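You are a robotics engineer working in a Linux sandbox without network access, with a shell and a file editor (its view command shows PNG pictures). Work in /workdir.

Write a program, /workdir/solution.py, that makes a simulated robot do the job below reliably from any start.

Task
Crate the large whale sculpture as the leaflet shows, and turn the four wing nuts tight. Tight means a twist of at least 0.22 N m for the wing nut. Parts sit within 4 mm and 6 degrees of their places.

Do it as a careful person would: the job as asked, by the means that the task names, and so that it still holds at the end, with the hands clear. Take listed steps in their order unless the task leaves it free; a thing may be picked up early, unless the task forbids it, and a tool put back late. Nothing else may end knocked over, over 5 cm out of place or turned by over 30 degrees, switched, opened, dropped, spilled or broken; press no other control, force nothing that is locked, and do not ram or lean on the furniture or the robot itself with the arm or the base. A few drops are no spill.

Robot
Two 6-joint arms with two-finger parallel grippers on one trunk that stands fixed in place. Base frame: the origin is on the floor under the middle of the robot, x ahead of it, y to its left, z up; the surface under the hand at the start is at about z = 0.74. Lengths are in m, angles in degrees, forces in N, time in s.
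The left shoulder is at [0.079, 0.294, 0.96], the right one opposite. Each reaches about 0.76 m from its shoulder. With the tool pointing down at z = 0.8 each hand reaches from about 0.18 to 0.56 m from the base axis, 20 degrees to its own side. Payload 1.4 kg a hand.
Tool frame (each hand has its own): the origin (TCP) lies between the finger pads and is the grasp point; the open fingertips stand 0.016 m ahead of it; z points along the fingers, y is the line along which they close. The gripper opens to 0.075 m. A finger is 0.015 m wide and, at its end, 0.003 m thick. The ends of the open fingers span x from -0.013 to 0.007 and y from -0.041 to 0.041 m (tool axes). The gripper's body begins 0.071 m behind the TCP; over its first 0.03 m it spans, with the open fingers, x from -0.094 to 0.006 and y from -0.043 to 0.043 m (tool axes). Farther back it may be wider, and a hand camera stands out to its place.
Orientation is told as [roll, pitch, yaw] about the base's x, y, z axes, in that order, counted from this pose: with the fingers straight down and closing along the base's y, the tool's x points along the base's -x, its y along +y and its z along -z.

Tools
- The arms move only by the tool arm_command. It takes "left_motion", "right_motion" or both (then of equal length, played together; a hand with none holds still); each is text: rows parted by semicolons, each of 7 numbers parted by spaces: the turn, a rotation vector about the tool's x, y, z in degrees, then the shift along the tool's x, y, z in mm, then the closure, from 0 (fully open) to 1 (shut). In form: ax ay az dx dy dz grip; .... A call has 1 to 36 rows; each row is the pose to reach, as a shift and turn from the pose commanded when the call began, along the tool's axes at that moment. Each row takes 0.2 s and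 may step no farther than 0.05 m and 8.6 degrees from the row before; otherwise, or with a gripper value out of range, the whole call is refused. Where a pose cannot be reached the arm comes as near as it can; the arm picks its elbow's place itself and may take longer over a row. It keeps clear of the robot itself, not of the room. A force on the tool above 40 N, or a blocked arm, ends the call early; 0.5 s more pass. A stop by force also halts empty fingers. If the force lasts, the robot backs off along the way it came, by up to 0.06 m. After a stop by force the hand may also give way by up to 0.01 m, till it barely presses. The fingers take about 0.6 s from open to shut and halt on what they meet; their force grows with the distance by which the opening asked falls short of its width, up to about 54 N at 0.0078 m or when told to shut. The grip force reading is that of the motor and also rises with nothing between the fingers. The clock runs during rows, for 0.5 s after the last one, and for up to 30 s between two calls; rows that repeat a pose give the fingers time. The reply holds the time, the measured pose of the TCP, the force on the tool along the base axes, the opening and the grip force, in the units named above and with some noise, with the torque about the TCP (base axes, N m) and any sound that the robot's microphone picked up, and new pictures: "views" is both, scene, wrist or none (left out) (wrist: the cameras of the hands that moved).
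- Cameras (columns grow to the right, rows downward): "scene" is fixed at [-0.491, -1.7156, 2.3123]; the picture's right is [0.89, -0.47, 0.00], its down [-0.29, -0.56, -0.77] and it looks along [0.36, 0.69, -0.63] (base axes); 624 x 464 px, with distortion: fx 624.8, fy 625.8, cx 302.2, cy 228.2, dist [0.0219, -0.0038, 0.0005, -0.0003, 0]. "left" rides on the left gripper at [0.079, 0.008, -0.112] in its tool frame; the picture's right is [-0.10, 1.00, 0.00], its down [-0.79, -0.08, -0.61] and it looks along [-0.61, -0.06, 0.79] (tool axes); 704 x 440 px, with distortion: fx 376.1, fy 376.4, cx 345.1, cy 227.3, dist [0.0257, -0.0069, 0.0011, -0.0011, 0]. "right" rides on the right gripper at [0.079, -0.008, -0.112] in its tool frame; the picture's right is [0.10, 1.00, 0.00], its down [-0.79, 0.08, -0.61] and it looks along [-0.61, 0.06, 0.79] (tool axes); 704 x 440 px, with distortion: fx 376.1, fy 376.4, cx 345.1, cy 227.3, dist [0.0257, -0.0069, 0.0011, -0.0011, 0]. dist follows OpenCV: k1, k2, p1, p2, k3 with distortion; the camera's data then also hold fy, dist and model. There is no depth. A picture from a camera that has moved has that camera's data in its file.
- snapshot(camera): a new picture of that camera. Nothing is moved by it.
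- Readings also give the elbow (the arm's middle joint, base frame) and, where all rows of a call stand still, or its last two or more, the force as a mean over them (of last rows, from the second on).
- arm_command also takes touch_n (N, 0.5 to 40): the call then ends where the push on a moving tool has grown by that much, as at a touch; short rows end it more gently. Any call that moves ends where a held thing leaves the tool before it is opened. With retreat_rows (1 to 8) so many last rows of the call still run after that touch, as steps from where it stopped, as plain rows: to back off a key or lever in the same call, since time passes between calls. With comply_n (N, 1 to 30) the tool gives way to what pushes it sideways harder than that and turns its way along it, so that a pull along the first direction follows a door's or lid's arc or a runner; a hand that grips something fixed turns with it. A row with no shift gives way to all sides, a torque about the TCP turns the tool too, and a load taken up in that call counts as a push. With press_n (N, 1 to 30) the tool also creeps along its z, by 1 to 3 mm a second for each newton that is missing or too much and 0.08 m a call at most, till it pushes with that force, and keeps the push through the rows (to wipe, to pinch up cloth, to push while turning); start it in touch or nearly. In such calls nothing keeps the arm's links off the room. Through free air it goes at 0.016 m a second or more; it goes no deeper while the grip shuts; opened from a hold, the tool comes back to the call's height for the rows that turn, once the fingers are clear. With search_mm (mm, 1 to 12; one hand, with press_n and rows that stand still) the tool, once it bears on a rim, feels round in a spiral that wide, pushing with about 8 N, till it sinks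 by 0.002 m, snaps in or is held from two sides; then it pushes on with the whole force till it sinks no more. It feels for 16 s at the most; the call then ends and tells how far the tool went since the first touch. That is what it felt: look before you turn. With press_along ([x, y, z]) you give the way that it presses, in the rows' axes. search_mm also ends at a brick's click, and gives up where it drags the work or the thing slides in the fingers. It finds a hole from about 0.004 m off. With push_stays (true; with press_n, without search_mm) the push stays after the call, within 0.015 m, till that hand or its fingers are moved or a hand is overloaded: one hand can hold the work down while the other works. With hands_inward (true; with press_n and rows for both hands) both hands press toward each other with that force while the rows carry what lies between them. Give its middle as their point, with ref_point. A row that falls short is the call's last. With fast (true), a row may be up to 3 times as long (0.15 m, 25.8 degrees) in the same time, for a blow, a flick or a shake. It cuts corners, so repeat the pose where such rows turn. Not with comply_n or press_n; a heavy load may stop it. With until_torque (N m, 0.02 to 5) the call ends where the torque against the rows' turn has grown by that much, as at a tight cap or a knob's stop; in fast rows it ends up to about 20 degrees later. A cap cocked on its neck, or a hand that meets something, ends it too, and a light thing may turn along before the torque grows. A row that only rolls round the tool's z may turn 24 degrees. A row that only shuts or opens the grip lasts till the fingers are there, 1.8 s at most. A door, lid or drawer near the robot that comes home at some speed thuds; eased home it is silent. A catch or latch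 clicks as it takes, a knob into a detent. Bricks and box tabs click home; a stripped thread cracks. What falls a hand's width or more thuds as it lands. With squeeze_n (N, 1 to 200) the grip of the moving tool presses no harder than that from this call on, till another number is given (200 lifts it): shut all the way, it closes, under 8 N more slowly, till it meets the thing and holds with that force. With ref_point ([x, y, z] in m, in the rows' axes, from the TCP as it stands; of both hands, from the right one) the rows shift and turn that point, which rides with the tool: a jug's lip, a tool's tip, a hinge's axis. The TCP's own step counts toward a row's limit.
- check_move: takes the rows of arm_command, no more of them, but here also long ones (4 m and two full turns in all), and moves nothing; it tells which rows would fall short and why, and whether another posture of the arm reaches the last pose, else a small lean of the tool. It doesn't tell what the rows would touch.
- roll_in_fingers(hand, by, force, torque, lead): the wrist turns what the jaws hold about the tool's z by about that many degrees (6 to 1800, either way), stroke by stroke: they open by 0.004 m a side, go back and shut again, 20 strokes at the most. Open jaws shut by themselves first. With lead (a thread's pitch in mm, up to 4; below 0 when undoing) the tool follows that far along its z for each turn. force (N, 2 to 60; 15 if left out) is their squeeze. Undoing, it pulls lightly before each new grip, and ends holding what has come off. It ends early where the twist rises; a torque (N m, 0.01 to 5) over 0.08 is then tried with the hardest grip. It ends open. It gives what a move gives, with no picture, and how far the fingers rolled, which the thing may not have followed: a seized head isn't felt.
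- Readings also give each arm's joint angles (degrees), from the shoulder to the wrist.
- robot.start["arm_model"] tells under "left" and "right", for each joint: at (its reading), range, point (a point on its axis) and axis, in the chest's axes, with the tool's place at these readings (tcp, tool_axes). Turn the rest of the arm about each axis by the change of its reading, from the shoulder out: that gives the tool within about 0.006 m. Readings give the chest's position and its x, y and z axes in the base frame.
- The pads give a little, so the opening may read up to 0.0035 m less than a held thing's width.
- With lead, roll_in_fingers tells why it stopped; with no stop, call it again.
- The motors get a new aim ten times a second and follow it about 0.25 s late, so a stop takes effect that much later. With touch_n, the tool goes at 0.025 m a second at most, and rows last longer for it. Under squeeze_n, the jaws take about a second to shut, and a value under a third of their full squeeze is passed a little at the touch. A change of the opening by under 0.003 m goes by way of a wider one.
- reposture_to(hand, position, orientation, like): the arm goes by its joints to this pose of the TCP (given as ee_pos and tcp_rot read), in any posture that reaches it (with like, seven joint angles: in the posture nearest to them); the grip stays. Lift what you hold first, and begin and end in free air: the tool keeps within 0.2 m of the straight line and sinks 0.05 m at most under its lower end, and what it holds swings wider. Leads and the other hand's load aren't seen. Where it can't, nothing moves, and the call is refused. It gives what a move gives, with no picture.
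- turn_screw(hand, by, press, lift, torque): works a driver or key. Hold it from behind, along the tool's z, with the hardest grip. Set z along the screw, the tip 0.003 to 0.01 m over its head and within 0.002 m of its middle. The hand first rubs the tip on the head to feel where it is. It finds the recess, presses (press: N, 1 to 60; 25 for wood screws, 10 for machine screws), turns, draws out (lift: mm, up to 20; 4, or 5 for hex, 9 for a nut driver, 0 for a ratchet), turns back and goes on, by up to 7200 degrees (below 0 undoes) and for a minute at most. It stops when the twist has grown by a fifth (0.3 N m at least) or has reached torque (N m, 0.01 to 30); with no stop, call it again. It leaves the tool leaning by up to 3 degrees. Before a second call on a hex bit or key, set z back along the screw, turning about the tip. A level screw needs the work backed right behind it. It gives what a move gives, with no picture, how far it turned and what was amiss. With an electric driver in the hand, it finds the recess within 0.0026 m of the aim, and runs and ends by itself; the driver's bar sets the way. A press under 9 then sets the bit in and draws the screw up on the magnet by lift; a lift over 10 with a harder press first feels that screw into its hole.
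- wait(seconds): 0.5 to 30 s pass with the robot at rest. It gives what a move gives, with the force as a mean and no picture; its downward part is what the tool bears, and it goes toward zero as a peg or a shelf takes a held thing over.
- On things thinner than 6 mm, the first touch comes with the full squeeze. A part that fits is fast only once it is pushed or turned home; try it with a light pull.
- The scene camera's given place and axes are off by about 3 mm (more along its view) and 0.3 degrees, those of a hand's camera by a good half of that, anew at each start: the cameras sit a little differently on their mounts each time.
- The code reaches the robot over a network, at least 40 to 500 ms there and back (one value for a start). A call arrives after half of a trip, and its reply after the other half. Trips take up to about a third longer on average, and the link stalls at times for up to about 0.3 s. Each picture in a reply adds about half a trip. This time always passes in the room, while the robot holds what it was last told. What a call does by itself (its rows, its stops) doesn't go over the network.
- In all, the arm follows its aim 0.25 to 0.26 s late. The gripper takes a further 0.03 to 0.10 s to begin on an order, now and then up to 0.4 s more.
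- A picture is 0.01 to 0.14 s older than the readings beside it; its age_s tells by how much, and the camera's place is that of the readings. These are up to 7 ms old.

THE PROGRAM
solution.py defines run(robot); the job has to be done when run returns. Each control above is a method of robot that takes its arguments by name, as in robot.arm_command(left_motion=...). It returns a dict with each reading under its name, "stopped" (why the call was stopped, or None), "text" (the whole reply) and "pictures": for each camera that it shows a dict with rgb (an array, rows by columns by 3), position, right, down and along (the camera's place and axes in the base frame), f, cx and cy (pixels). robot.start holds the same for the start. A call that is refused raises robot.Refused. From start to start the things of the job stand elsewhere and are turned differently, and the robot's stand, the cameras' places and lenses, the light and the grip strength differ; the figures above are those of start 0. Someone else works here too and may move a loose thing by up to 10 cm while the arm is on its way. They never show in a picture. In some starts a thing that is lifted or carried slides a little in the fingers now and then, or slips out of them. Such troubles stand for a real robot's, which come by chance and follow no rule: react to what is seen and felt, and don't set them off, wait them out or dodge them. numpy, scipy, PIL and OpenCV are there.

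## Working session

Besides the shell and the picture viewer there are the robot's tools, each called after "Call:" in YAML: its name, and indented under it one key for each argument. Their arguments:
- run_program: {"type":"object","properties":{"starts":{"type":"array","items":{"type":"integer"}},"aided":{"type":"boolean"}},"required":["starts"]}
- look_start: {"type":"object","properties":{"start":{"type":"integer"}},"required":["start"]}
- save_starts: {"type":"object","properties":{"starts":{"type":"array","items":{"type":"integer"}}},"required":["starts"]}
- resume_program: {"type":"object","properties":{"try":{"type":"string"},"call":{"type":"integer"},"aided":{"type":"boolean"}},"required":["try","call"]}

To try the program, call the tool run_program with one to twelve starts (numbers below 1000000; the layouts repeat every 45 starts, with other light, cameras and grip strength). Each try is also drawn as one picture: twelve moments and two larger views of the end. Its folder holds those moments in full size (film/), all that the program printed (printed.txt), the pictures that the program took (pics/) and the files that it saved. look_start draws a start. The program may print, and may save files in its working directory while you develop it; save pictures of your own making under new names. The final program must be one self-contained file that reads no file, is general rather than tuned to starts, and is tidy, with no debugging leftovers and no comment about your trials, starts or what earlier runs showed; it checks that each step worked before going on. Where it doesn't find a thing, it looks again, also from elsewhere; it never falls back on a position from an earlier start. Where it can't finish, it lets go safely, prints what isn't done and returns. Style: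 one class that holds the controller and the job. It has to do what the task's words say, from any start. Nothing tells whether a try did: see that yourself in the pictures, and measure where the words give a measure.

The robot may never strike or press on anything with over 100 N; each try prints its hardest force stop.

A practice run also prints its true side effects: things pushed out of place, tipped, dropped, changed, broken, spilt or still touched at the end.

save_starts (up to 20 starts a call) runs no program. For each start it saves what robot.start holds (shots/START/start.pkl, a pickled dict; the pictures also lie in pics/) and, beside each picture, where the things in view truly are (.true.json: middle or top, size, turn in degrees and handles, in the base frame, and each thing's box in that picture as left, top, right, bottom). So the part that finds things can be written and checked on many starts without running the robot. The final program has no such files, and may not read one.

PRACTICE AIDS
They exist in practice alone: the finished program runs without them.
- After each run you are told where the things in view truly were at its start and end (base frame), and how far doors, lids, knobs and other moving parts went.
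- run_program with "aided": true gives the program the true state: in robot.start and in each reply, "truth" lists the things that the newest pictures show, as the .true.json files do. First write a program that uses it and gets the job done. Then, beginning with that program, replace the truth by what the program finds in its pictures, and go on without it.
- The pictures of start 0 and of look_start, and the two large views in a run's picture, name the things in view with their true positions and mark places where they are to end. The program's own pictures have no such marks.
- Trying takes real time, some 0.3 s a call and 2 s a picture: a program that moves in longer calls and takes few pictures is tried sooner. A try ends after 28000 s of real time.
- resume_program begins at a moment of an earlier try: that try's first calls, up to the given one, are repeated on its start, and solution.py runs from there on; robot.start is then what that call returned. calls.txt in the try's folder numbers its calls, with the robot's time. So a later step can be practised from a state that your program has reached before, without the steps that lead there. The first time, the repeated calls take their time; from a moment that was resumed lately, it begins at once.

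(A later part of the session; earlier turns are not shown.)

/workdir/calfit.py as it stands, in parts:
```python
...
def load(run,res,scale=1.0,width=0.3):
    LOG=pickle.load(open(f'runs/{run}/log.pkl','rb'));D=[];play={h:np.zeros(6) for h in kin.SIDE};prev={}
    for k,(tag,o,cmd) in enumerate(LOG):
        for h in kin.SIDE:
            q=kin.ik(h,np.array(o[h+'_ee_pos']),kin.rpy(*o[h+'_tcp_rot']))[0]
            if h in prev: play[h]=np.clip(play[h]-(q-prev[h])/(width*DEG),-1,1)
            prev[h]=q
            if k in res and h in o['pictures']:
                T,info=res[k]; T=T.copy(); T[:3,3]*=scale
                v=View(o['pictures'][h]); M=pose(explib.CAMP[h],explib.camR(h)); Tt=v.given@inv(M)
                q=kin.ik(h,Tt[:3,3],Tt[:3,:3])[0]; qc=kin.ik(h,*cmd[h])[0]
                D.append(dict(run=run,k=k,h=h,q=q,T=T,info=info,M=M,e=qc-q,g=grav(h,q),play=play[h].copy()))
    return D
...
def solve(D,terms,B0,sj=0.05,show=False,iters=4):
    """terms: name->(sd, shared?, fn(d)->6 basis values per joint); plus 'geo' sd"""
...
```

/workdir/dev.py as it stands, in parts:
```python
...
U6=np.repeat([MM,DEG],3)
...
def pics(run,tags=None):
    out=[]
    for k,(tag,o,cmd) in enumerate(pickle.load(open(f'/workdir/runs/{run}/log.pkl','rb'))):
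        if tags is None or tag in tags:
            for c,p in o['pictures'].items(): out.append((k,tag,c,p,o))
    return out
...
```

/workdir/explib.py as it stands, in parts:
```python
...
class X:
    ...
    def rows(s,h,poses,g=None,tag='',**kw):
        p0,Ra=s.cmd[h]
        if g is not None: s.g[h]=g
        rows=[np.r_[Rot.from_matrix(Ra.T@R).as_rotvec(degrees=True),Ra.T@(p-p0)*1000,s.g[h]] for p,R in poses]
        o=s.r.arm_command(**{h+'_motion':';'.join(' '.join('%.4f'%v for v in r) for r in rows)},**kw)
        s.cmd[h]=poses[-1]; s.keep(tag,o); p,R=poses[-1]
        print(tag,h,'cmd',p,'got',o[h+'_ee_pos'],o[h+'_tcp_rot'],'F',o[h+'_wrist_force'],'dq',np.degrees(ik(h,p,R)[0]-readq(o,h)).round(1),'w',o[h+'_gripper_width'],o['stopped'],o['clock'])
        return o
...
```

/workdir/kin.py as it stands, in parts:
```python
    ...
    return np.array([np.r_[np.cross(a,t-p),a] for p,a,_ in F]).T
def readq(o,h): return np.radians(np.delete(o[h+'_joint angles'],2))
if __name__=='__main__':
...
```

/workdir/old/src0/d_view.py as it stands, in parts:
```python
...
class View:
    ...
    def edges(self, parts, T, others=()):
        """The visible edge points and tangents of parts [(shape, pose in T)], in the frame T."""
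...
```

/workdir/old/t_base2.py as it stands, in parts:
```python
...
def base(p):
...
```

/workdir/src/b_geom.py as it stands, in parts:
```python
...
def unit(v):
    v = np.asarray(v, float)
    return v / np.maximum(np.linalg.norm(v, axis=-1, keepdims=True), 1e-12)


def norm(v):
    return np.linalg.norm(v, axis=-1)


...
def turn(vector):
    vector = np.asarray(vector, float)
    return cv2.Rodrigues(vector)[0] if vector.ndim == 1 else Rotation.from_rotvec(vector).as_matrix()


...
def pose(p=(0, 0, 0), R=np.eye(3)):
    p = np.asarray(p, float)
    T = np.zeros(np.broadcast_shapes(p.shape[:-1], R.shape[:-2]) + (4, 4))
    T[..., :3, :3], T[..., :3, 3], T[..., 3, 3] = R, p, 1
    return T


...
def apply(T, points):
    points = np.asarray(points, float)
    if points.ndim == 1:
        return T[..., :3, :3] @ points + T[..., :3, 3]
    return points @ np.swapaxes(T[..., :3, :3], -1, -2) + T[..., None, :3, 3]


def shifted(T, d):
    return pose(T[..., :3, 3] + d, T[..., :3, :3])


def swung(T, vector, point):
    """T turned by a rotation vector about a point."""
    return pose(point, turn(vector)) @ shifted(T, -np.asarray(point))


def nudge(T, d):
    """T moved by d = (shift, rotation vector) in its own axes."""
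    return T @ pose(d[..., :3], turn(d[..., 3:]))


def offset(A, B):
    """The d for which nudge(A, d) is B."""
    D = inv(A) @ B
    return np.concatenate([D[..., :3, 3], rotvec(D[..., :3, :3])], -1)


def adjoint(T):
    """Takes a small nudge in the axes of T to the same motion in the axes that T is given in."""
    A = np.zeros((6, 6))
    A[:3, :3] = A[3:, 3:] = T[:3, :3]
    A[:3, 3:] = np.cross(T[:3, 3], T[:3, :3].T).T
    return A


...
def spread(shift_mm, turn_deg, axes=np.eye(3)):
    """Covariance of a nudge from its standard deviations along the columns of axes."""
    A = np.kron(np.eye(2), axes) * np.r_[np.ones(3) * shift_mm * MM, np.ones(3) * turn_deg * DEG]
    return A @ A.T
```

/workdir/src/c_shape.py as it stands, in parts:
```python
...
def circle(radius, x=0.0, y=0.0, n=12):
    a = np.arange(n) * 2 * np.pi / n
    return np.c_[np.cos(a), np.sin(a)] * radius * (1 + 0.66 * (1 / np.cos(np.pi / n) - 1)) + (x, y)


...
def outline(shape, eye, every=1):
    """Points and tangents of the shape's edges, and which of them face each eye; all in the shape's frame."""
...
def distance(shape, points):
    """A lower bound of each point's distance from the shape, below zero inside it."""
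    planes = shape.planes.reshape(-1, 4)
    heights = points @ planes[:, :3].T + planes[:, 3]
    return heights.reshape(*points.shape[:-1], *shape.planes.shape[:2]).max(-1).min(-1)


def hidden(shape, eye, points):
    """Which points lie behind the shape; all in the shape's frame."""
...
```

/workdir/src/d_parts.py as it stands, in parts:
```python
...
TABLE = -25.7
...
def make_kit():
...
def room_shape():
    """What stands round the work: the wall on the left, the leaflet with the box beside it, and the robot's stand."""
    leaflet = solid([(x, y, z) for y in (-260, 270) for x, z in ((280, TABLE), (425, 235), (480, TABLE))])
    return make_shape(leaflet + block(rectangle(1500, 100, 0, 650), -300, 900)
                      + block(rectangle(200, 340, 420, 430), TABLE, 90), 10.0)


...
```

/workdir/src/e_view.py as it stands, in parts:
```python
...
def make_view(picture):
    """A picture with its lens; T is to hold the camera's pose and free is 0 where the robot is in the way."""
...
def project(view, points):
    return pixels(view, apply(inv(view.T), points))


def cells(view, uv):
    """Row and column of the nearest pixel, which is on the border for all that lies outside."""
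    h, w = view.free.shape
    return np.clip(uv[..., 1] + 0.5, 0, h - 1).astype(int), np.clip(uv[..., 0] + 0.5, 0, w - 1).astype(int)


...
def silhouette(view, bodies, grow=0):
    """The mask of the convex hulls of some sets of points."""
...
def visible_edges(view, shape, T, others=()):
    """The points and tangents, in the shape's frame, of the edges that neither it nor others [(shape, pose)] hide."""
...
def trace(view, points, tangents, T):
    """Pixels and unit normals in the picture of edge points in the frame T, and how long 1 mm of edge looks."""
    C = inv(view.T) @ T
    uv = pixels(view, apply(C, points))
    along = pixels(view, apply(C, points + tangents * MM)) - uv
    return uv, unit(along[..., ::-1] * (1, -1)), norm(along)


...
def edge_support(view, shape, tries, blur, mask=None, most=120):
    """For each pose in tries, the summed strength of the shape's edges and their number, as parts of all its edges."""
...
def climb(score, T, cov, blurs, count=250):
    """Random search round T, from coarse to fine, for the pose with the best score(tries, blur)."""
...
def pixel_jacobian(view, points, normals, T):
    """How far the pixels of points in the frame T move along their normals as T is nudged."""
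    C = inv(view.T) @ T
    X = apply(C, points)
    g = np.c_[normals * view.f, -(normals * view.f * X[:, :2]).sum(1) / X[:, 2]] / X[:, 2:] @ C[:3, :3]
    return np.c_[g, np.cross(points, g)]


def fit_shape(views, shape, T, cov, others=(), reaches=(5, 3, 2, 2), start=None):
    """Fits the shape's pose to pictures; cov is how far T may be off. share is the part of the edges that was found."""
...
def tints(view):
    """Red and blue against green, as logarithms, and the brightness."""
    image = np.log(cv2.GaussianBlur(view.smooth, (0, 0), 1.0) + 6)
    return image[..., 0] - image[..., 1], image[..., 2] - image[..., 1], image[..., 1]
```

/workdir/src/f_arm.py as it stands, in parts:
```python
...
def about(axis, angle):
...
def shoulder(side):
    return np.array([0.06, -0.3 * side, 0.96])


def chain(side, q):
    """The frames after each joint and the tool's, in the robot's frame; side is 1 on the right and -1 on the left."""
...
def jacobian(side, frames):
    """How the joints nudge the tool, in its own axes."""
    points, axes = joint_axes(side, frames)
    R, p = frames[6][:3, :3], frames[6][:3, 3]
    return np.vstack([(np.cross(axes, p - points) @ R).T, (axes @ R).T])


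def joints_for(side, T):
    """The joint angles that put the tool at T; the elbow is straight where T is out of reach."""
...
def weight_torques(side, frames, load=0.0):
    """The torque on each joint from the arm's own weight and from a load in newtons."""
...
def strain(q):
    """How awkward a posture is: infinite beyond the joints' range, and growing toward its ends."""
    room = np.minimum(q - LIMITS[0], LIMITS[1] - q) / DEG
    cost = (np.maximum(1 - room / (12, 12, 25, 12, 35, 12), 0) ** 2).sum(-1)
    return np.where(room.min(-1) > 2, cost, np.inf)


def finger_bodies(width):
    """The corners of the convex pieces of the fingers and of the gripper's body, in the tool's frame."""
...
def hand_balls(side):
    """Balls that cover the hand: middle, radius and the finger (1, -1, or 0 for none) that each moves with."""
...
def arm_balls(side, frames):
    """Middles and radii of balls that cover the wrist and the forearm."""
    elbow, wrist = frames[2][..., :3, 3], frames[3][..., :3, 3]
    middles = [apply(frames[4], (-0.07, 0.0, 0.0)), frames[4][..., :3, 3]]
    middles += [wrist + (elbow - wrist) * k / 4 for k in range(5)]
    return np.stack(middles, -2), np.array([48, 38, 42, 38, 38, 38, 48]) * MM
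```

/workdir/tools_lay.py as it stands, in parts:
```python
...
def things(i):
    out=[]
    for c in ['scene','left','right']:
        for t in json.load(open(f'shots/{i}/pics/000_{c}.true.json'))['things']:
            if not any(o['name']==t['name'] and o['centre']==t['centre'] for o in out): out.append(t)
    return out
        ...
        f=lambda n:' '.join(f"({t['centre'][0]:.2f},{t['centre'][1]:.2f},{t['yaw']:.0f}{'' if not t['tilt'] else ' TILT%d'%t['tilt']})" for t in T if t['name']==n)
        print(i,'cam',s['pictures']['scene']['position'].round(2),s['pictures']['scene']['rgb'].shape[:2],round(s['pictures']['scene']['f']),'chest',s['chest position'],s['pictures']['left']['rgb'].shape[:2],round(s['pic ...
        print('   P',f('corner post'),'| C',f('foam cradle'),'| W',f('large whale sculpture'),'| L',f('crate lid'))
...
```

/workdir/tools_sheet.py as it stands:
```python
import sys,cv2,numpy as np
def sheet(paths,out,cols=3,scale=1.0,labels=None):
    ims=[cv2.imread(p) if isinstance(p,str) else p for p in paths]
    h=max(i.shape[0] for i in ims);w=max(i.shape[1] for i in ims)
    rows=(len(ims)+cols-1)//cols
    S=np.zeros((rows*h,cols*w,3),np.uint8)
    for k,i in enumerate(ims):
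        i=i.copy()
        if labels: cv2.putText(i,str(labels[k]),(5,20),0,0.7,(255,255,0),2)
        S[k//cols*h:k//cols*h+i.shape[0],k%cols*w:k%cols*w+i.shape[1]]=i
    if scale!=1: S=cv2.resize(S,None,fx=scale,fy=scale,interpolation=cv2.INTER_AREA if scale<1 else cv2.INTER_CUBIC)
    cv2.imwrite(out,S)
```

```bash
cd /workdir && cat > src/g_job.py <<'E'


# ---------------------------------------------------------------- the controller and the job

BENCH = np.array([[-400, -620], [285, 590]]) * MM       # where the loose parts may lie
OPEN = 0.075


class Crater:
    def __init__(self, robot):
        self.robot, self.kit, self.room = robot, make_kit(), room_shape()
        self.trouble = robot.Refused
        self.arms = [Record(name=name, side=side, at=k * ARM_STATES, balls=hand_balls(side), q=None, play=np.zeros(6),
                            sag=np.zeros(6), grip=0.0, held=None, pads=np.zeros(3), mat=None)
                     for k, (name, side) in enumerate((("left", -1), ("right", 1)))]
        self.left, self.right = self.arms
        self.x = np.tile(np.concatenate([mean for mean, _ in ERRORS]), 2)
        self.P = np.diag(np.tile(np.concatenate([sd for _, sd in ERRORS]), 2) ** 2)
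        for axis, (where, doubt) in enumerate(((0.46, 0.07), (-0.07, 0.08), (0.74 - TABLE * MM, 0.004))):
            both = [arm.at + ROOT.start + axis for arm in self.arms]
            self.x[both] = -where
            self.P[np.ix_(both, both)] += doubt ** 2
        self.things = []
        self.base = self.add_thing(self.kit.base, pose(), np.zeros((6, 6)))
        self.read(robot.start)
        for arm in self.arms:
            picture = robot.start["pictures"][arm.name]
            u, _, v = np.linalg.svd(np.c_[picture["right"], picture["down"], picture["along"]])
            arm.aim = chain(arm.side, arm.q)[6]
            arm.mount = inv(arm.aim) @ pose(picture["position"], u @ v)
            arm.lens = make_view(picture)

    # ------------------------------------------------------------ readings and the filter

    def call(self, control, **arguments):
        reply = getattr(self.robot, control)(**arguments)
        self.read(reply)
        return reply

    def read(self, reply):
        """Takes in the readings; the joint angles are rounded, so the tool's pose is used to refine them."""
        for arm in self.arms:
            q = np.radians(np.delete(reply[arm.name + "_joint angles"], 2))
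            R = Rotation.from_euler("xyz", reply[arm.name + "_tcp_rot"], degrees=True).as_matrix() * (-1, 1, -1)
            frames = chain(arm.side, q)
            weights = np.repeat([1 / (0.05 * MM), 1 / (0.03 * DEG)], 3)
            A = np.vstack([jacobian(arm.side, frames) * weights[:, None], np.eye(6) * weights[3]])
            miss = offset(frames[6], pose(reply[arm.name + "_ee_pos"], R)) * weights
            q = q + np.linalg.lstsq(A, np.r_[miss, np.zeros(6)], rcond=None)[0]
            if arm.q is not None:
                self.note_motion(arm, q - arm.q)
            arm.q, arm.width = q, reply[arm.name + "_gripper_width"]
            arm.force = np.array(reply.get(arm.name + "_mean force", reply[arm.name + "_wrist_force"]))
            arm.torque = np.array(reply[arm.name + "_torque"])

    def note_motion(self, arm, step):
        """The joints' play is taken up against the motion, and what held only for the last posture fades."""
        step = np.where(np.abs(step) > 0.06 * DEG, step, 0)
        arm.play = np.clip(arm.play - step / (0.3 * DEG), -1, 1)
        keep, local = np.exp(-norm(step) / (40 * DEG)), np.arange(LOCAL.start, LOCAL.stop) + arm.at
        self.x[local] *= keep
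        self.P[local] *= keep
        self.P[:, local] *= keep
        self.P[local, local] += (1 - keep ** 2) * ERRORS[1][1] ** 2

    def add_thing(self, part, T, cov):
        thing = Record(part=part, at=len(self.P), arm=None, seat=None, home=None)
        self.P = np.pad(self.P, (0, 6))
        self.things.append(thing)
        self.reset(thing, T, cov)
        return thing

    def reset(self, thing, T, cov, arm=None):
        """Forgets what was known of the thing's pose; T is in the tool's frame if an arm holds it."""
        own = slice(thing.at, thing.at + 6)
        self.P[own], self.P[:, own] = 0, 0
        self.P[own, own] = cov
        thing.T, thing.arm = T, arm

    def joint_errors(self, arm, q):
        """How far the joints are from their readings, and what each of the filter's terms adds to that."""
        torque = weight_torques(arm.side, chain(arm.side, q), arm.held.part.weight if arm.held else 0.0)
        terms = np.stack(np.broadcast_arrays(1.0, 1.0, arm.play, torque, np.tanh(torque / 0.05)), -2)
        return (terms * self.x[arm.at:arm.at + ROOT.start].reshape(5, 6)).sum(-2), terms

    def root(self, arm):
        errors = self.x[arm.at:][ROOT]
        return shifted(swung(pose(), errors[3:], shoulder(arm.side)), errors[:3])

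    def frames(self, arm, q=None):
        """The true frames of the arm's joints and of its tool at the readings q."""
        q = arm.q if q is None else q
        root = self.root(arm)
        frames = [root @ F for F in chain(arm.side, q + self.joint_errors(arm, q)[0])]
        return frames[:6] + [nudge(frames[6], self.x[arm.at:][TOOL])]

    def tool(self, arm, q=None):
        return self.frames(arm, q)[6]

    def camera(self, arm):
        return shifted(arm.mount, -arm.pads)

    def readings_for(self, arm, T):
        """The readings at which the tool is truly at T; not finite where it cannot get there."""
        q = joints_for(arm.side, inv(self.root(arm)) @ T @ inv(nudge(pose(), self.x[arm.at:][TOOL])))
        return q - self.joint_errors(arm, q)[0]

    def tool_jacobian(self, arm):
        """How the filter's state nudges the tool, in its own axes."""
        frames, H = self.frames(arm), np.zeros((6, len(self.P)))
        own = H[:, arm.at:arm.at + ARM_STATES]
        own[:, :ROOT.start] = np.tile(jacobian(arm.side, frames), 5) * self.joint_errors(arm, arm.q)[1].ravel()
        own[:, ROOT] = adjoint(inv(frames[6]) @ pose(frames[0][:3, 3]))
        own[:, TOOL] = np.eye(6)
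        return H

    def where(self, thing):
        return self.tool(thing.arm) @ thing.T if thing.arm else thing.T

    def sight_jacobian(self, arm, thing):
        """How the filter's state nudges the thing as the arm's camera sees it, in the thing's axes."""
        H = np.zeros((6, len(self.P)))
        H[:, thing.at:thing.at + 6] = np.eye(6)
        if thing.arm is not arm:
            H -= adjoint(inv(self.where(thing)) @ self.tool(arm)) @ self.tool_jacobian(arm)
            if thing.arm:
                H += adjoint(inv(thing.T)) @ self.tool_jacobian(thing.arm)
        return H

    def update(self, H, S, step, info):
        """The Kalman update for a sighting whose nudge had the covariance S and came out as step."""
        gain = np.linalg.solve(S, H @ self.P).T
        change = gain @ step
        self.P = self.P - gain @ (S - np.linalg.inv(np.linalg.inv(S) + info)) @ gain.T
        self.P = (self.P + self.P.T) / 2
        self.x = self.x + change[:len(self.x)]
        for thing in self.things:
            thing.T = nudge(thing.T, change[thing.at:thing.at + 6])

    # ------------------------------------------------------------ seeing

    def picture(self, arm):
        """A new view from the arm's camera, with the robot's own parts masked."""
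        view = make_view(self.call("snapshot", camera=arm.name)["pictures"][arm.name])
        view.arm, view.q, view.play = arm, arm.q, arm.play
        view.T = self.tool(arm) @ self.camera(arm)
        bodies = [apply(self.tool(arm), corners) for corners in finger_bodies(arm.width)]
        view.free &= 1 - silhouette(view, bodies, 5)
        other = self.other(arm)
        middles, radii = self.balls(other, other.q, other.width)
        cube = np.array([(x, y, z) for x in (-1, 1) for y in (-1, 1) for z in (-1, 1)]) * 0.85
        view.free &= 1 - silhouette(view, middles[:, None] + radii[:, None, None] * cube, 6)
        return view

    def other(self, arm):
        return self.right if arm is self.left else self.left

    def scenery(self, *but):
        return [(t.part.shape, self.where(t)) for t in self.things if not any(t is b for b in but)]

    def track(self, view, thing, least=0.55, start=None):
        """Fits a thing to the newest view; if enough of its edges are there, the filter learns from it."""
        arm, shape = view.arm, thing.part.shape
        view.T = self.tool(arm) @ self.camera(arm)
        T, others, H = self.where(thing), self.scenery(thing), self.sight_jacobian(arm, thing)
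        S = H @ self.P @ H.T + spread(0.08, 0.03)
        points, tangents = visible_edges(view, shape, T, others)
        if len(points) < 12:
            return Record(found=False, share=0.0, seen=0.0)
        J = pixel_jacobian(view, points, trace(view, points, tangents, T)[1], T)
        doubt = np.sqrt(((J @ S) * J).sum(1).mean())
        starts = [T if start is None else start]
        if doubt > 2 and start is None:
            blurs = [blur for blur in (8, 4, 2) if blur < 2 * doubt] + [1]
            starts.append(climb(lambda tries, blur: self.support([view], shape, tries, blur), T, 2 * S, blurs)[0])
        fits = [fit_shape([view], shape, T, S, others, (5, 3, 2, 2) if doubt > 1 else (3, 2, 2), s) for s in starts]
        fit = max(fits, key=lambda f: f.share)
        step = offset(T, fit.T)
        fit.surprise = step @ np.linalg.solve(S, step)
        fit.found = fit.share > least and fit.seen > 10 and fit.surprise < 60
        if fit.found:
            info = fit.info * min(1.0, (100 / fit.seen) ** 0.5)
            self.update(H, S, step, info @ np.linalg.inv(np.eye(6) + spread(0.05, 0.02) @ info))
        return fit

    @staticmethod
    def support(views, shape, tries, blur, masks=None):
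        """How well the views bear out the shape's edges at each of the poses in tries."""
        found = [edge_support(v, shape, tries, blur, masks and masks[k]) for k, v in enumerate(views)]
        strength, number = np.sum(found, 0)
        return strength / (number + 0.25)

    def colours(self, view):
        """Masks of the bench's green mat and of the parts' colours, judged against the mat's own tint."""
        if not hasattr(view, "masks"):
            red, blue, light = tints(view)
            green = (red < -0.04) & (blue < 0.06) & (light > 3.6) & (view.free > 0)
            if green.sum() > 20000 or view.arm.mat is None:
                view.arm.mat = [np.median(image[green]) for image in (red, blue, light)]
            red, blue, light = red - view.arm.mat[0], blue - view.arm.mat[1], light - view.arm.mat[2]
            masks = dict(mat=(red < 0.09) & (blue < 0.1) & (light > -1.0) & (light < 0.5),
                         wood=(red > 0.14) & (blue < 0.1) & (red < 0.95), red=red > 0.62,
                         grey=(red > 0.08) & (red < 0.5) & (blue > -0.08 + 0.2 * red))
            view.masks = {name: mask.astype(np.uint8) & view.free for name, mask in masks.items()}
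            view.masks["mat"] = cv2.erode(view.masks["mat"], np.ones((5, 5), np.uint8))
        return view.masks

    def detect(self, views, part, rests, area=BENCH, but=(), level=TABLE * MM):
        """Searches the views for parts of one kind that rest in the area and are not yet known; the best come first."""
        shape, others = part.shape, self.scenery(*but)
        size = norm(shape.half[:2])
        pitch = float(np.clip(size / 12, 3 * MM, 6 * MM))
        grid = np.stack(np.meshgrid(*[np.arange(a, b, pitch) for a, b in area.T], [level]), -1).reshape(-1, 3)
        blank = [1 - silhouette(v, [apply(P, c) for s, P in others if s is not self.kit.base.shape for c in s.corners]
                                + (self.kit.base.shape.corners if level < 0 else []), 1) for v in views]
        found = []
        for rest in rests:
            reach = norm(apply(rest, np.vstack(shape.corners))[:, :2]).max()
            period = part.period if rest is part.rests[0] else 2 * np.pi
            yaws = np.arange(0, period, np.clip(1.4 * pitch / reach, 3 * DEG, 15 * DEG))
            tries = self.plausible(views, blank, part, grid, about(2, yaws) @ rest)
            for view, mask in zip(views, blank):
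                own = tries[self.colour_votes([view], [mask], part, apply(tries, shape.core))[0] > 0.4]
                scores = self.support([view], shape, own, 3, [mask & view.free]) if len(own) else np.zeros(0)
                for _ in range(4):
                    if not len(scores) or scores.max() < 0.25:
                        break
                    T = own[scores.argmax()]
                    found.append(self.refine(view, part, T, pitch, others, mask))
                    scores[(norm(own[:, :3, 3] - T[:3, 3]) < 0.5 * size) & (norm(offset(T, own)[:, 3:]) < 0.5)] = 0
        found = sorted((f for f in found if f.share > 0.55), key=lambda f: -f.merit)
        best = []
        for fit in found:
            if all(distance(shape, apply(inv(b.T) @ fit.T, shape.core)).min() > 3 * MM for b in best):
                best.append(fit)
        return best

    def colour_votes(self, views, blank, part, points):
        """For sets of points within a part: the best share of its colour in any view, and the worst share of mat."""
        votes = []
        for view, mask in zip(views, blank):
            at = cells(view, project(view, points))
            masks = self.colours(view)
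            votes.append([(masks[part.colour][at] & mask[at]).mean(-1), masks["mat"][at].mean(-1)])
        return np.max(votes, 0)

    def plausible(self, views, blank, part, grid, turns):
        """The poses, of all turns at all points of the grid, at which the pictures show the part's colour."""
        core = apply(turns, part.shape.core)
        central = core[0, np.argmin(norm(core[0, :, :2]))] * EZ
        ring = central + np.c_[circle(0.25 * part.shape.half[:2].min(), n=5), np.zeros(5)]
        coloured, mat = self.colour_votes(views, blank, part, grid[:, None] + ring)
        grid = grid[(coloured > 0.1) & (mat < 0.7)]
        tries = [np.zeros((0, 4, 4))]
        for T, points in zip(turns, core[:, :12]):
            coloured, mat = self.colour_votes(views, blank, part, grid[:, None] + points)
            tries.append(shifted(T, grid[(coloured > 0.4) & (mat < 0.3)]))
        return np.concatenate(tries)

    def refine(self, view, part, T, pitch, others, mask):
        """Fits a rough find to its view, and rates it."""
        shape, axes = part.shape, T[:3, :3].T
        swing = min(pitch / norm(shape.half[:2]) / DEG, 12)
        cov = spread(np.array([pitch / MM, pitch / MM, 1.0]), np.array([0.3, 0.3, swing]), axes)
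        start = climb(lambda tries, blur: self.support([view], shape, tries, blur, [mask & view.free]), T, cov, (2, 1), 120)[0]
        fit = fit_shape([view], shape, T, 2 * cov, others, (3, 2, 2), start)
        whole = outline(shape, apply(inv(fit.T), view.T[:3, 3]))
        facing = whole[0][whole[2]]
        facing = facing[~hidden(shape, apply(inv(fit.T), view.T[:3, 3]), facing)]
        fit.part_seen = len(visible_edges(view, shape, fit.T, others)[0]) / max(len(facing), 1)
        fit.merit = fit.share * min(1.0, 0.4 + 0.7 * fit.part_seen) * fit.seen / (fit.seen + 10)
        return fit

    @staticmethod
    def resting(T, shift_mm, turn_deg):
        """The covariance of a thing that rests on something level."""
        return spread(np.array([shift_mm, shift_mm, 0.4]), np.array([0.25, 0.25, turn_deg]), T[:3, :3].T)

    def find_base(self, view):
        """Searches one view for the base while the arm's errors are still unknown."""
        shape, H = self.kit.base.shape, self.sight_jacobian(view.arm, self.base)
        S = H @ self.P @ H.T + spread(1, 0.1)
        tries = nudge(pose(), np.random.default_rng(0).standard_normal((30000, 6)) @ np.linalg.cholesky(S).T * 1.1)
        coloured, mat = self.colour_votes([view], [view.free], self.kit.base, apply(tries, PLATE_POINTS))
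        tries = tries[(coloured > 0.35) & (mat < 0.15)]
        if not len(tries):
            return False
        scores = self.support([view], shape, tries, 8)
        near = np.linalg.inv(np.linalg.inv(S) + np.linalg.inv(spread(np.array([8, 8, 15]), np.array([3, 3, 3]))))
        fits = []
        for _ in range(10):
            T = tries[scores.argmax()]
            scores[norm(tries[:, :2, 3] - T[:2, 3]) < 12 * MM] = 0
            start = climb(lambda tries, blur: self.support([view], shape, tries, blur), T, near, (6, 4, 3, 2))[0]
            fits.append(fit_shape([view], shape, pose(), S, (), (6, 4, 3, 2, 2), start))
        best = max(fits, key=lambda f: f.share * f.seen / (f.seen + 100))
        return best.seen > 200 and self.track(view, self.base, 0.6, best.T).found

    # ------------------------------------------------------------ keeping clear

    def balls(self, arm, q, width, held=False):
        """Balls that cover the hand and forearm at the readings q, with points on what the hand holds."""
        frames = self.frames(arm, q)
        local, radii = arm.balls[:, :3] + np.outer(arm.balls[:, 4], EY) * width / 2, arm.balls[:, 3]
        if held and arm.held:
            shape = arm.held.part.shape
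            skin = np.vstack([*shape.corners, shape.edges[::3, :3]])
            local, radii = np.vstack([local, apply(arm.held.T, skin)]), np.r_[radii, np.zeros(len(skin))]
        middles, more = arm_balls(arm.side, frames)
        return np.concatenate([apply(frames[6], local), middles], -2), np.r_[radii, more]

    def clearance(self, arm, q, width, scenery, held=False):
        """The least gap, up to 40 mm, between the arm and anything else, for each posture in q."""
        middles, radii = self.balls(arm, q, width, held)
        gaps = np.minimum(middles[..., 2] - TABLE * MM - radii + 1 * MM, 40 * MM)
        for shape, T in [(self.room, pose()), *scenery]:
            points = apply(inv(T), middles)
            near = (np.abs(points - shape.middle) - shape.half).max(-1) - radii < gaps
            if near.any():
                gaps[near] = np.minimum(gaps[near], distance(shape, points[near]) - np.broadcast_to(radii, near.shape)[near])
        own = apply(inv(self.root(arm)), middles)
        trunk = np.maximum(own[..., 0] - 0.13, np.where(own[..., 2] < 1.03, np.abs(own[..., 1]) - 0.38, norm(own[..., :2]) - 0.13))
        other, sizes = self.balls(self.other(arm), self.other(arm).q, self.other(arm).width, True)
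        big = radii > 10 * MM
        apart = (norm(middles[..., big, None, :] - other[::2]) - sizes[::2] - radii[big, None]).min((-1, -2)) - 20 * MM
        return np.minimum(np.minimum(gaps, trunk - radii).min(-1), apart)

    def obstacles(self, arm, *but):
        return self.scenery(*but, *[a.held for a in self.arms if a.held])

    # ------------------------------------------------------------ moving

    def send(self, arm, aims, grip=None, **options):
        """Sends joint aims as rows. Returns why the motion was stopped, if it was."""
        arm.grip = arm.grip if grip is None else grip
        poses, before = chain(arm.side, np.array(aims))[6], arm.q
        while len(poses):
            steps = offset(arm.aim, poses[:36])
            turned = np.cumsum(norm(offset(np.concatenate([[arm.aim], poses[:len(steps) - 1]]), poses[:36])[:, 3:]))
            steps = steps[turned < 175 * DEG]
            rows = np.c_[steps[:, 3:] / DEG, steps[:, :3] / MM, np.full(len(steps), arm.grip)]
            text = ";".join(" ".join(f"{v:.3f}" for v in row) for row in rows)
            reply = self.call("arm_command", **{arm.name + "_motion": text}, **options)
            if reply["stopped"]:
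                arm.aim = chain(arm.side, arm.q + arm.sag)[6]
                return reply["stopped"]
            arm.aim, poses = poses[len(steps) - 1], poses[len(steps):]
        return None

    def aim_of(self, arm):
        return joints_for(arm.side, arm.aim)

    def follow(self, arm, path, pace=45 * MM, grip=None, hold=0, learn=True, **options):
        """Goes along a path of readings, aiming ahead of each joint by what its friction holds it back."""
        path = np.vstack([arm.q, path])
        poses = chain(arm.side, path)[6]
        steps = offset(poses[:-1], poses[1:])
        pace = np.broadcast_to(pace, len(path))[1:]
        time = np.r_[0, np.cumsum(np.maximum(norm(steps[:, :3]) / pace, norm(steps[:, 3:]) / (pace / MM * 0.11 + 2) / DEG))]
        count = max(1, int(np.ceil(time[-1] + (time[-1] > 2))))
        marks = np.arange(1, count + 1) if count < 4 else np.r_[0.5 + np.arange(count - 1), count - 1]
        rows = np.stack([np.interp(marks / marks[-1] * time[-1], time, joint) for joint in path.T], 1)
        rows[-1] = path[-1]
        aims, way, last = [], np.clip((self.aim_of(arm) - arm.q - arm.sag) / FRICTION, -1, 1), arm.q
        for q in rows:
            way = np.where(np.abs(q - last) > 0.04 * DEG, np.sign(q - last), 0.7 * way if count == 1 else way)
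            aims.append(q + arm.sag + FRICTION * way)
            last = q
        stopped = self.send(arm, self.within_limits(arm, aims + aims[-1:] * hold), grip, **options)
        if learn and not stopped:
            self.learn_sag(arm, np.where(np.abs(arm.q - path[0]) > 0.15 * DEG, way, np.nan))
        return stopped

    def within_limits(self, arm, aims):
        """The aims, with more of them where a step would be too long for one row."""
        result, last = [], self.aim_of(arm)
        for q in aims:
            q = np.clip(q, LIMITS[0] - np.radians([0, 0, 2, 0, 0, 0]), LIMITS[1])
            step = offset(chain(arm.side, last)[6], chain(arm.side, q)[6])
            count = int(max(norm(step[:3]) / (48 * MM), norm(step[3:]) / (8.3 * DEG))) + 1
            result += [last + (q - last) * (k + 1) / count for k in range(count)]
            last = q
        return result

    def learn_sag(self, arm, way):
        """What is left of the aim's lead beside friction is the load's doing."""
        lead = self.aim_of(arm) - arm.q
        moving = np.where(np.isnan(way), arm.sag, lead - FRICTION * np.nan_to_num(way))
        arm.sag = np.clip(arm.sag + 0.4 * (moving - arm.sag), lead - 1.5 * FRICTION, lead + 1.5 * FRICTION)

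    def line(self, arm, goal, start=None):
        """The readings along the straight way of the tool to a goal."""
        start = self.tool(arm) if start is None else start
        step = offset(start, goal)
        count = 2 + int(max(norm(step[:3]) / (8 * MM), norm(step[3:]) / (4 * DEG)))
        return self.readings_for(arm, nudge(start, np.outer(np.arange(1, count + 1) / count, step)))

    def slide(self, arm, goal, pace=15 * MM, **options):
        return self.follow(arm, self.line(arm, goal), pace, **options)

    def settle(self, arm, goal, within, point=(0, 0, 0), tries=5):
        """Corrects the tool till a point that rides with it is within so many metres of where it belongs."""
        for attempt in range(tries + 1):
            miss = norm((apply(self.tool(arm), point) - apply(goal, point)) * (1, 1, 0.5))
            if miss < within or attempt == tries:
                return miss
            self.follow(arm, self.readings_for(arm, goal), 6 * MM)

    def set_opening(self, arm, width, **options):
        return self.send(arm, [self.aim_of(arm)], float(np.clip(1 - width / OPEN, 0, 1)), **options)

    def raised(self, arm, q):
        """Postures above and behind q through which the arm may come to it or leave it."""
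        T, result = self.tool(arm, q), []
        inward = unit((self.frames(arm, q)[0][:3, 3] - T[:3, 3]) * (1, 1, 0))
        for height in (T[2, 3] + 0.05, T[2, 3] + 0.11, 0.27):
            tries = shifted(T, EZ * max(height - T[2, 3], 0.02) + np.outer(np.arange(-2, 12) * 0.02, inward))
            postures = self.readings_for(arm, tries)
            costs = strain(postures) + np.abs(np.arange(-2, 12)) * 0.15
            if np.isfinite(costs.min()):
                result.append(postures[costs.argmin()])
        return result

    def route(self, arm, goal, width):
        """The shortest of some ways through joint space that keeps clear, with the gap at each of its steps."""
        scenery, start = self.obstacles(arm), arm.q
        ends = self.tool(arm, np.array([start, goal]))[:, :3, 3]
        gaps_at_ends = self.clearance(arm, np.array([start, goal]), width, scenery, True)
        known = {}

        def leg(a, b):
            key = (a.tobytes(), b.tobytes())
            if key not in known:
                count = 2 + int(max(np.abs(b - a).max() / (3 * DEG), norm(np.subtract(*self.tool(arm, np.array([a, b]))[:, :3, 3])) / 0.012))
                path = a + np.outer(np.arange(1, count + 1) / count, b - a)
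                gaps = self.clearance(arm, path, width, scenery, True)
                away = norm(self.tool(arm, path)[:, None, :3, 3] - ends)
                wanted = np.minimum((gaps_at_ends - 3 * MM + 0.2 * away).min(1), 28 * MM)
                known[key] = (path, gaps, (gaps - wanted).min())
            return known[key]

        middles = [np.radians([a, 5, 75, 75, 90, a]) for a in (0, 30)]
        ways = [[start, *a, *m, *b, goal] for a in [[]] + [[q] for q in self.raised(arm, start)]
                for b in [[]] + [[q] for q in self.raised(arm, goal)] for m in [[]] + [[q] for q in middles]]
        ways.sort(key=lambda way: norm(np.diff(way, axis=0) * (1, 1, 1, 0.6, 0.5, 0.3)).sum() + 0.05 * len(way))
        best = None
        for way in ways:
            legs = []
            for a, b in zip(way, way[1:]):
                legs.append(leg(a, b))
                if best and legs[-1][2] <= best[0]:
                    break
            else:
                best = (min(l[2] for l in legs), np.vstack([l[0] for l in legs]), np.concatenate([l[1] for l in legs]))
                if best[0] >= 0:
                    break
        if best[0] < 0 and best[2].min() < min(4 * MM, gaps_at_ends.min() - 3 * MM):
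            raise RuntimeError("there is no clear way for the " + arm.name + " arm")
        return best[1], best[2]

    def travel(self, arm, goal, width=None, hold=0):
        """Goes to the readings goal by a clear way, slowly where it is narrow."""
        path, gaps = self.route(arm, goal, max(arm.width, width or 0))
        grip = None if width is None else 1 - width / OPEN
        pace = np.clip(8 * MM + 1.1 * np.r_[gaps[0], gaps], 12 * MM, 45 * MM)
        stopped = self.follow(arm, path, pace, grip, hold)
        if stopped:
            raise RuntimeError(f"the {arm.name} arm was stopped on its way: {stopped}")

    def park(self, arm):
        """Folds the arm out of the way at its own side."""
        goal = np.radians([-15, -22, 105, 80, 90, 0])
        if np.abs(goal - arm.q).max() > 3 * DEG:
            self.travel(arm, goal)

    def vantages(self, arm, target, ranges, direction, pixel=(345, 100)):
        """Postures, the best first, from which the camera sees a target at the pixel, nearly along a direction."""
        heading = np.arctan2(*(target - self.frames(arm)[0][:3, 3])[1::-1])
        turns = np.array([turn(EZ * (heading + yaw * DEG)) @ turn(EY * -tilt * DEG) * (-1, 1, -1)
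                          for yaw in range(-105, 106, 15) for tilt in range(-20, 56, 10)])
        ray = self.camera(arm)[:3, :3] @ unit([*((np.array(pixel) - arm.lens.c) / arm.lens.f), 1])
        tries = np.concatenate([pose(target - turns @ (self.camera(arm)[:3, 3] + r * ray), turns) for r in ranges])
        postures = self.readings_for(arm, tries)
        costs = (strain(postures) + 4 * (1 - tries[:, :3, :3] @ ray @ unit(direction)) + 0.1 * norm(postures - arm.q)
                 + np.repeat(np.arange(len(ranges)) * 0.15, len(turns)))
        order = np.argsort(costs)[:min(60, np.isfinite(costs).sum())]
        if not len(order):
            return []
        gaps = self.clearance(arm, postures[order], max(arm.width, 0.02), self.obstacles(arm), True)
        return list(postures[order[gaps > 25 * MM]])

    def look_at(self, arm, target, ranges, direction=-EZ, width=None, **options):
        """Takes the camera to a good place for seeing a target; the view, or None if there is no such place."""
        for goal in self.vantages(arm, np.asarray(target, float), ranges, direction, **options)[:1]:
            self.travel(arm, goal, width, hold=1)
            return self.picture(arm)
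        return None
E
cat >> src/d_parts.py <<'E'


PLATE_POINTS = np.array([(x, y, 0) for x in (-70, -25, 25, 70) for y in (-125, -80, -25, 45, 90, 125)]) * MM
E
cat > t_x.py <<'E'
from dev import *
class Fake:
    class Refused(Exception): pass
    def __init__(s,L): s.start=L[0][1]; s.cur=None
    def snapshot(s,camera): return s.cur
L=pickle.load(open('runs/007_start7/log.pkl','rb'))
r=Fake(L); J=Crater(r); V={}; first={'left':True,'right':True}
for k,(tag,o,cmd) in enumerate(L):
    if k==0: continue
    J.read(o); r.cur=o
    for h in o['pictures']:
        arm=J.left if h=='left' else J.right
        v=J.picture(arm); t=time.time()
        if first[h]: print('find',J.find_base(v),time.time()-t); first[h]=False
        else:
            T0=J.tool(arm); f=J.track(v,J.base); print(k,tag,h,f.found,round(f.share,2),round(f.seen),round(getattr(f,'surprise',0),1),(offset(T0,J.tool(arm))/U6).round(2),round(time.time()-t,2))
        v.T=J.tool(arm)@J.camera(arm); v.slopes={}
        if k in (4,6,14,41,44,53,57,64,76,85,94,35,66): V[k]=v
print(J.x[:42].reshape(7,6)/DEG)
J.robot=None;J.trouble=None
pickle.dump((J,V),open('tmp/J7.pkl','wb'))
E
python3 t_x.py
```

```text
find True 0.9399609565734863
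3 base right True 0.92 533 2.3 [ 1.67  2.85 -1.78 -0.29 -0.18 -0.05] 0.11
4 base right True 0.92 658 5.3 [-1.86 -2.82  1.42  0.17 -0.06  0.01] 0.09
5 base right True 0.97 571 2.1 [-1.06  0.33  0.35  0.22 -0.2  -0.02] 0.09
6 base right True 0.91 603 3.1 [-0.97 -1.02 -0.44  0.05 -0.21 -0.06] 0.02
7 base right True 0.88 562 4.9 [-0.1  -1.48 -0.76  0.18  0.04  0.04] 0.02
8 base right True 0.95 418 3.8 [ 0.05 -1.39 -0.22  0.07  0.13 -0.08] 0.02
9 base right True 0.97 488 2.2 [-0.66 -0.57 -0.68  0.04 -0.14 -0.04] 0.02
10 base right True 0.9 544 1.8 [-0.43 -0.61  0.19  0.1   0.03 -0.04] 0.02
11 base right True 0.97 513 0.8 [ 0.24 -0.55 -0.2   0.07  0.05  0.  ] 0.02
12 base right True 0.89 628 0.8 [-0.16 -0.49 -0.08  0.07 -0.05  0.05] 0.02
13 base right True 0.97 605 1.0 [ 0.28 -0.3   0.38  0.09  0.12  0.04] 0.02
14 base right True 0.85 604 0.9 [-0.27 -0.26 -0.11  0.06 -0.11  0.07] 0.02
15 base right True 0.91 464 0.7 [-0.14 -0.51 -0.02  0.07 -0.   -0.01] 0.02
16 base right True 0.91 536 0.3 [-0.13  0.26 -0.13 -0.01 -0.   -0.01] 0.02
17 base right True 0.91 687 0.9 [ 0.62  0.39  0.03 -0.04  0.06 -0.02] 0.02
18 base right True 0.95 420 1.2 [-0.15 -0.34 -0.59  0.11 -0.01 -0.1 ] 0.02
19 base right True 0.97 571 0.7 [ 0.07 -0.35  0.23  0.04  0.05  0.06] 0.02
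21 post right True 0.94 398 3.3 [ 1.38 -0.32 -0.09  0.21 -0.01  0.07] 0.08
24 post right True 0.88 533 1.1 [ 0.59 -0.25 -0.17  0.1  -0.02  0.05] 0.02
26 post right True 0.98 441 2.3 [ 0.4  -1.   -0.18  0.04 -0.    0.11] 0.01
27 post right True 0.85 563 2.3 [ 0.17  0.5   0.78 -0.07 -0.09  0.02] 0.02
29 nut right True 0.95 266 0.5 [-0.12 -0.26 -0.03  0.01 -0.03  0.08] 0.01
32 nut right True 0.9 257 0.2 [-0.12  0.15  0.05 -0.02  0.   -0.05] 0.01
35 nut right True 0.99 229 0.3 [ 0.04  0.26 -0.08 -0.07  0.03  0.  ] 0.08
38 nut right True 0.91 289 0.6 [-0.35  0.17 -0.12 -0.02 -0.08 -0.01] 0.01
41 lid right True 0.93 88 0.0 [ 0.04  0.07 -0.02 -0.01  0.01  0.02] 0.01
44 lid right True 0.89 388 1.3 [-0.14  0.88  0.18 -0.07 -0.01  0.  ] 0.02
47 lid right True 0.88 225 0.2 [ 0.19  0.1  -0.   -0.    0.04  0.04] 0.01
49 lid right False 0.0 0 0 [0. 0. 0. 0. 0. 0.] 0.0
find True 1.0618114471435547
52 base left True 0.89 421 1.2 [-0.75  1.82  0.39 -0.09 -0.14 -0.02] 0.08
53 base left True 0.88 538 1.3 [ 0.27  0.5  -1.21  0.13  0.04 -0.19] 0.13
54 base left True 0.95 388 5.9 [ 1.68  2.44 -0.72 -0.25  0.02 -0.27] 0.08
55 base left True 0.97 458 2.0 [ 0.1   0.99 -0.54 -0.07 -0.25 -0.11] 0.02
56 base left True 0.95 475 1.1 [ 0.45  0.57  0.54 -0.09  0.01 -0.04] 0.02
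57 base left True 0.91 541 1.9 [-0.16  0.77 -0.39  0.04 -0.01 -0.18] 0.02
58 base left True 0.83 605 0.4 [-0.01 -0.24 -0.07  0.01 -0.03  0.08] 0.02
59 base left True 0.97 531 0.5 [ 0.23  0.31  0.24 -0.05  0.06 -0.07] 0.02
60 base left True 0.91 546 0.3 [ 0.03  0.27 -0.03  0.   -0.    0.02] 0.02
61 base left True 0.9 420 0.5 [ 0.09  0.18 -0.27 -0.06  0.01 -0.06] 0.02
62 base left True 0.95 328 0.5 [ 0.25  0.04  0.22 -0.04  0.06 -0.05] 0.01
63 base left True 0.95 630 1.1 [-0.18  0.39  0.41 -0.12 -0.01  0.  ] 0.02
64 base left True 0.94 645 0.8 [-0.22  0.29  0.17 -0.02  0.08 -0.07] 0.02
66 cradle left True 0.82 241 1.6 [ 0.61 -1.01 -1.48  0.06 -0.03  0.03] 0.08
68 cradle left True 0.96 227 2.1 [ 0.56  1.15 -0.31 -0.2  -0.01 -0.12] 0.07
70 cradle left True 0.93 245 0.2 [ 0.03  0.31 -0.12 -0.07  0.   -0.01] 0.07
73 cradle left True 0.85 339 3.9 [-0.02  1.13 -0.33 -0.05 -0.06  0.1 ] 0.01
76 whale left True 0.97 71 1.8 [-1.21  0.76 -0.73 -0.14 -0.18 -0.  ] 0.06
79 whale left False 0.0 0 0 [0. 0. 0. 0. 0. 0.] 0.0
82 whale left False 0.0 0 0 [0. 0. 0. 0. 0. 0.] 0.0
85 whale left True 0.92 105 0.5 [-0.28  0.38 -0.1  -0.05 -0.06 -0.04] 0.01
87 short left False 0.41 316 0.8 [0. 0. 0. 0. 0. 0.] 0.02
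88 short left True 0.58 182 0.3 [-0.03 -0.41  0.37  0.13 -0.05  0.02] 0.01
89 short left True 0.73 112 1.3 [-0.64  0.12 -0.17 -0.01 -0.13  0.04] 0.01
91 short left False 0.0 0 0 [0. 0. 0. 0. 0. 0.] 0.0
94 long left True 0.84 361 4.3 [ 0.33 -0.39  0.56  0.01  0.22  0.2 ] 0.07
97 long left True 0.95 227 0.3 [0.13 0.09 0.02 0.01 0.03 0.05] 0.01
100 long left True 0.95 513 1.0 [-0.02  0.11  0.29  0.04  0.1   0.04] 0.01
[[ -0.1167   0.3685  -0.2401  -2.4123  -0.7263  -0.0198]
 [  0.0037   0.0352   0.0081   0.0066  -0.0267  -0.0414]
 [  0.0938   0.0326   0.0358   0.0122   0.0414   0.0322]
 [  0.       0.0141   0.0217   0.3561   0.2651   0.2992]
 [  0.       0.      -0.       0.0721   0.1196   0.0486]
 [-26.8751   0.8405 -43.8141   0.0653  -0.5755   0.0104]
 [  0.1682   0.0886  -0.1729  -0.2151  -0.003   -0.015 ]]
```

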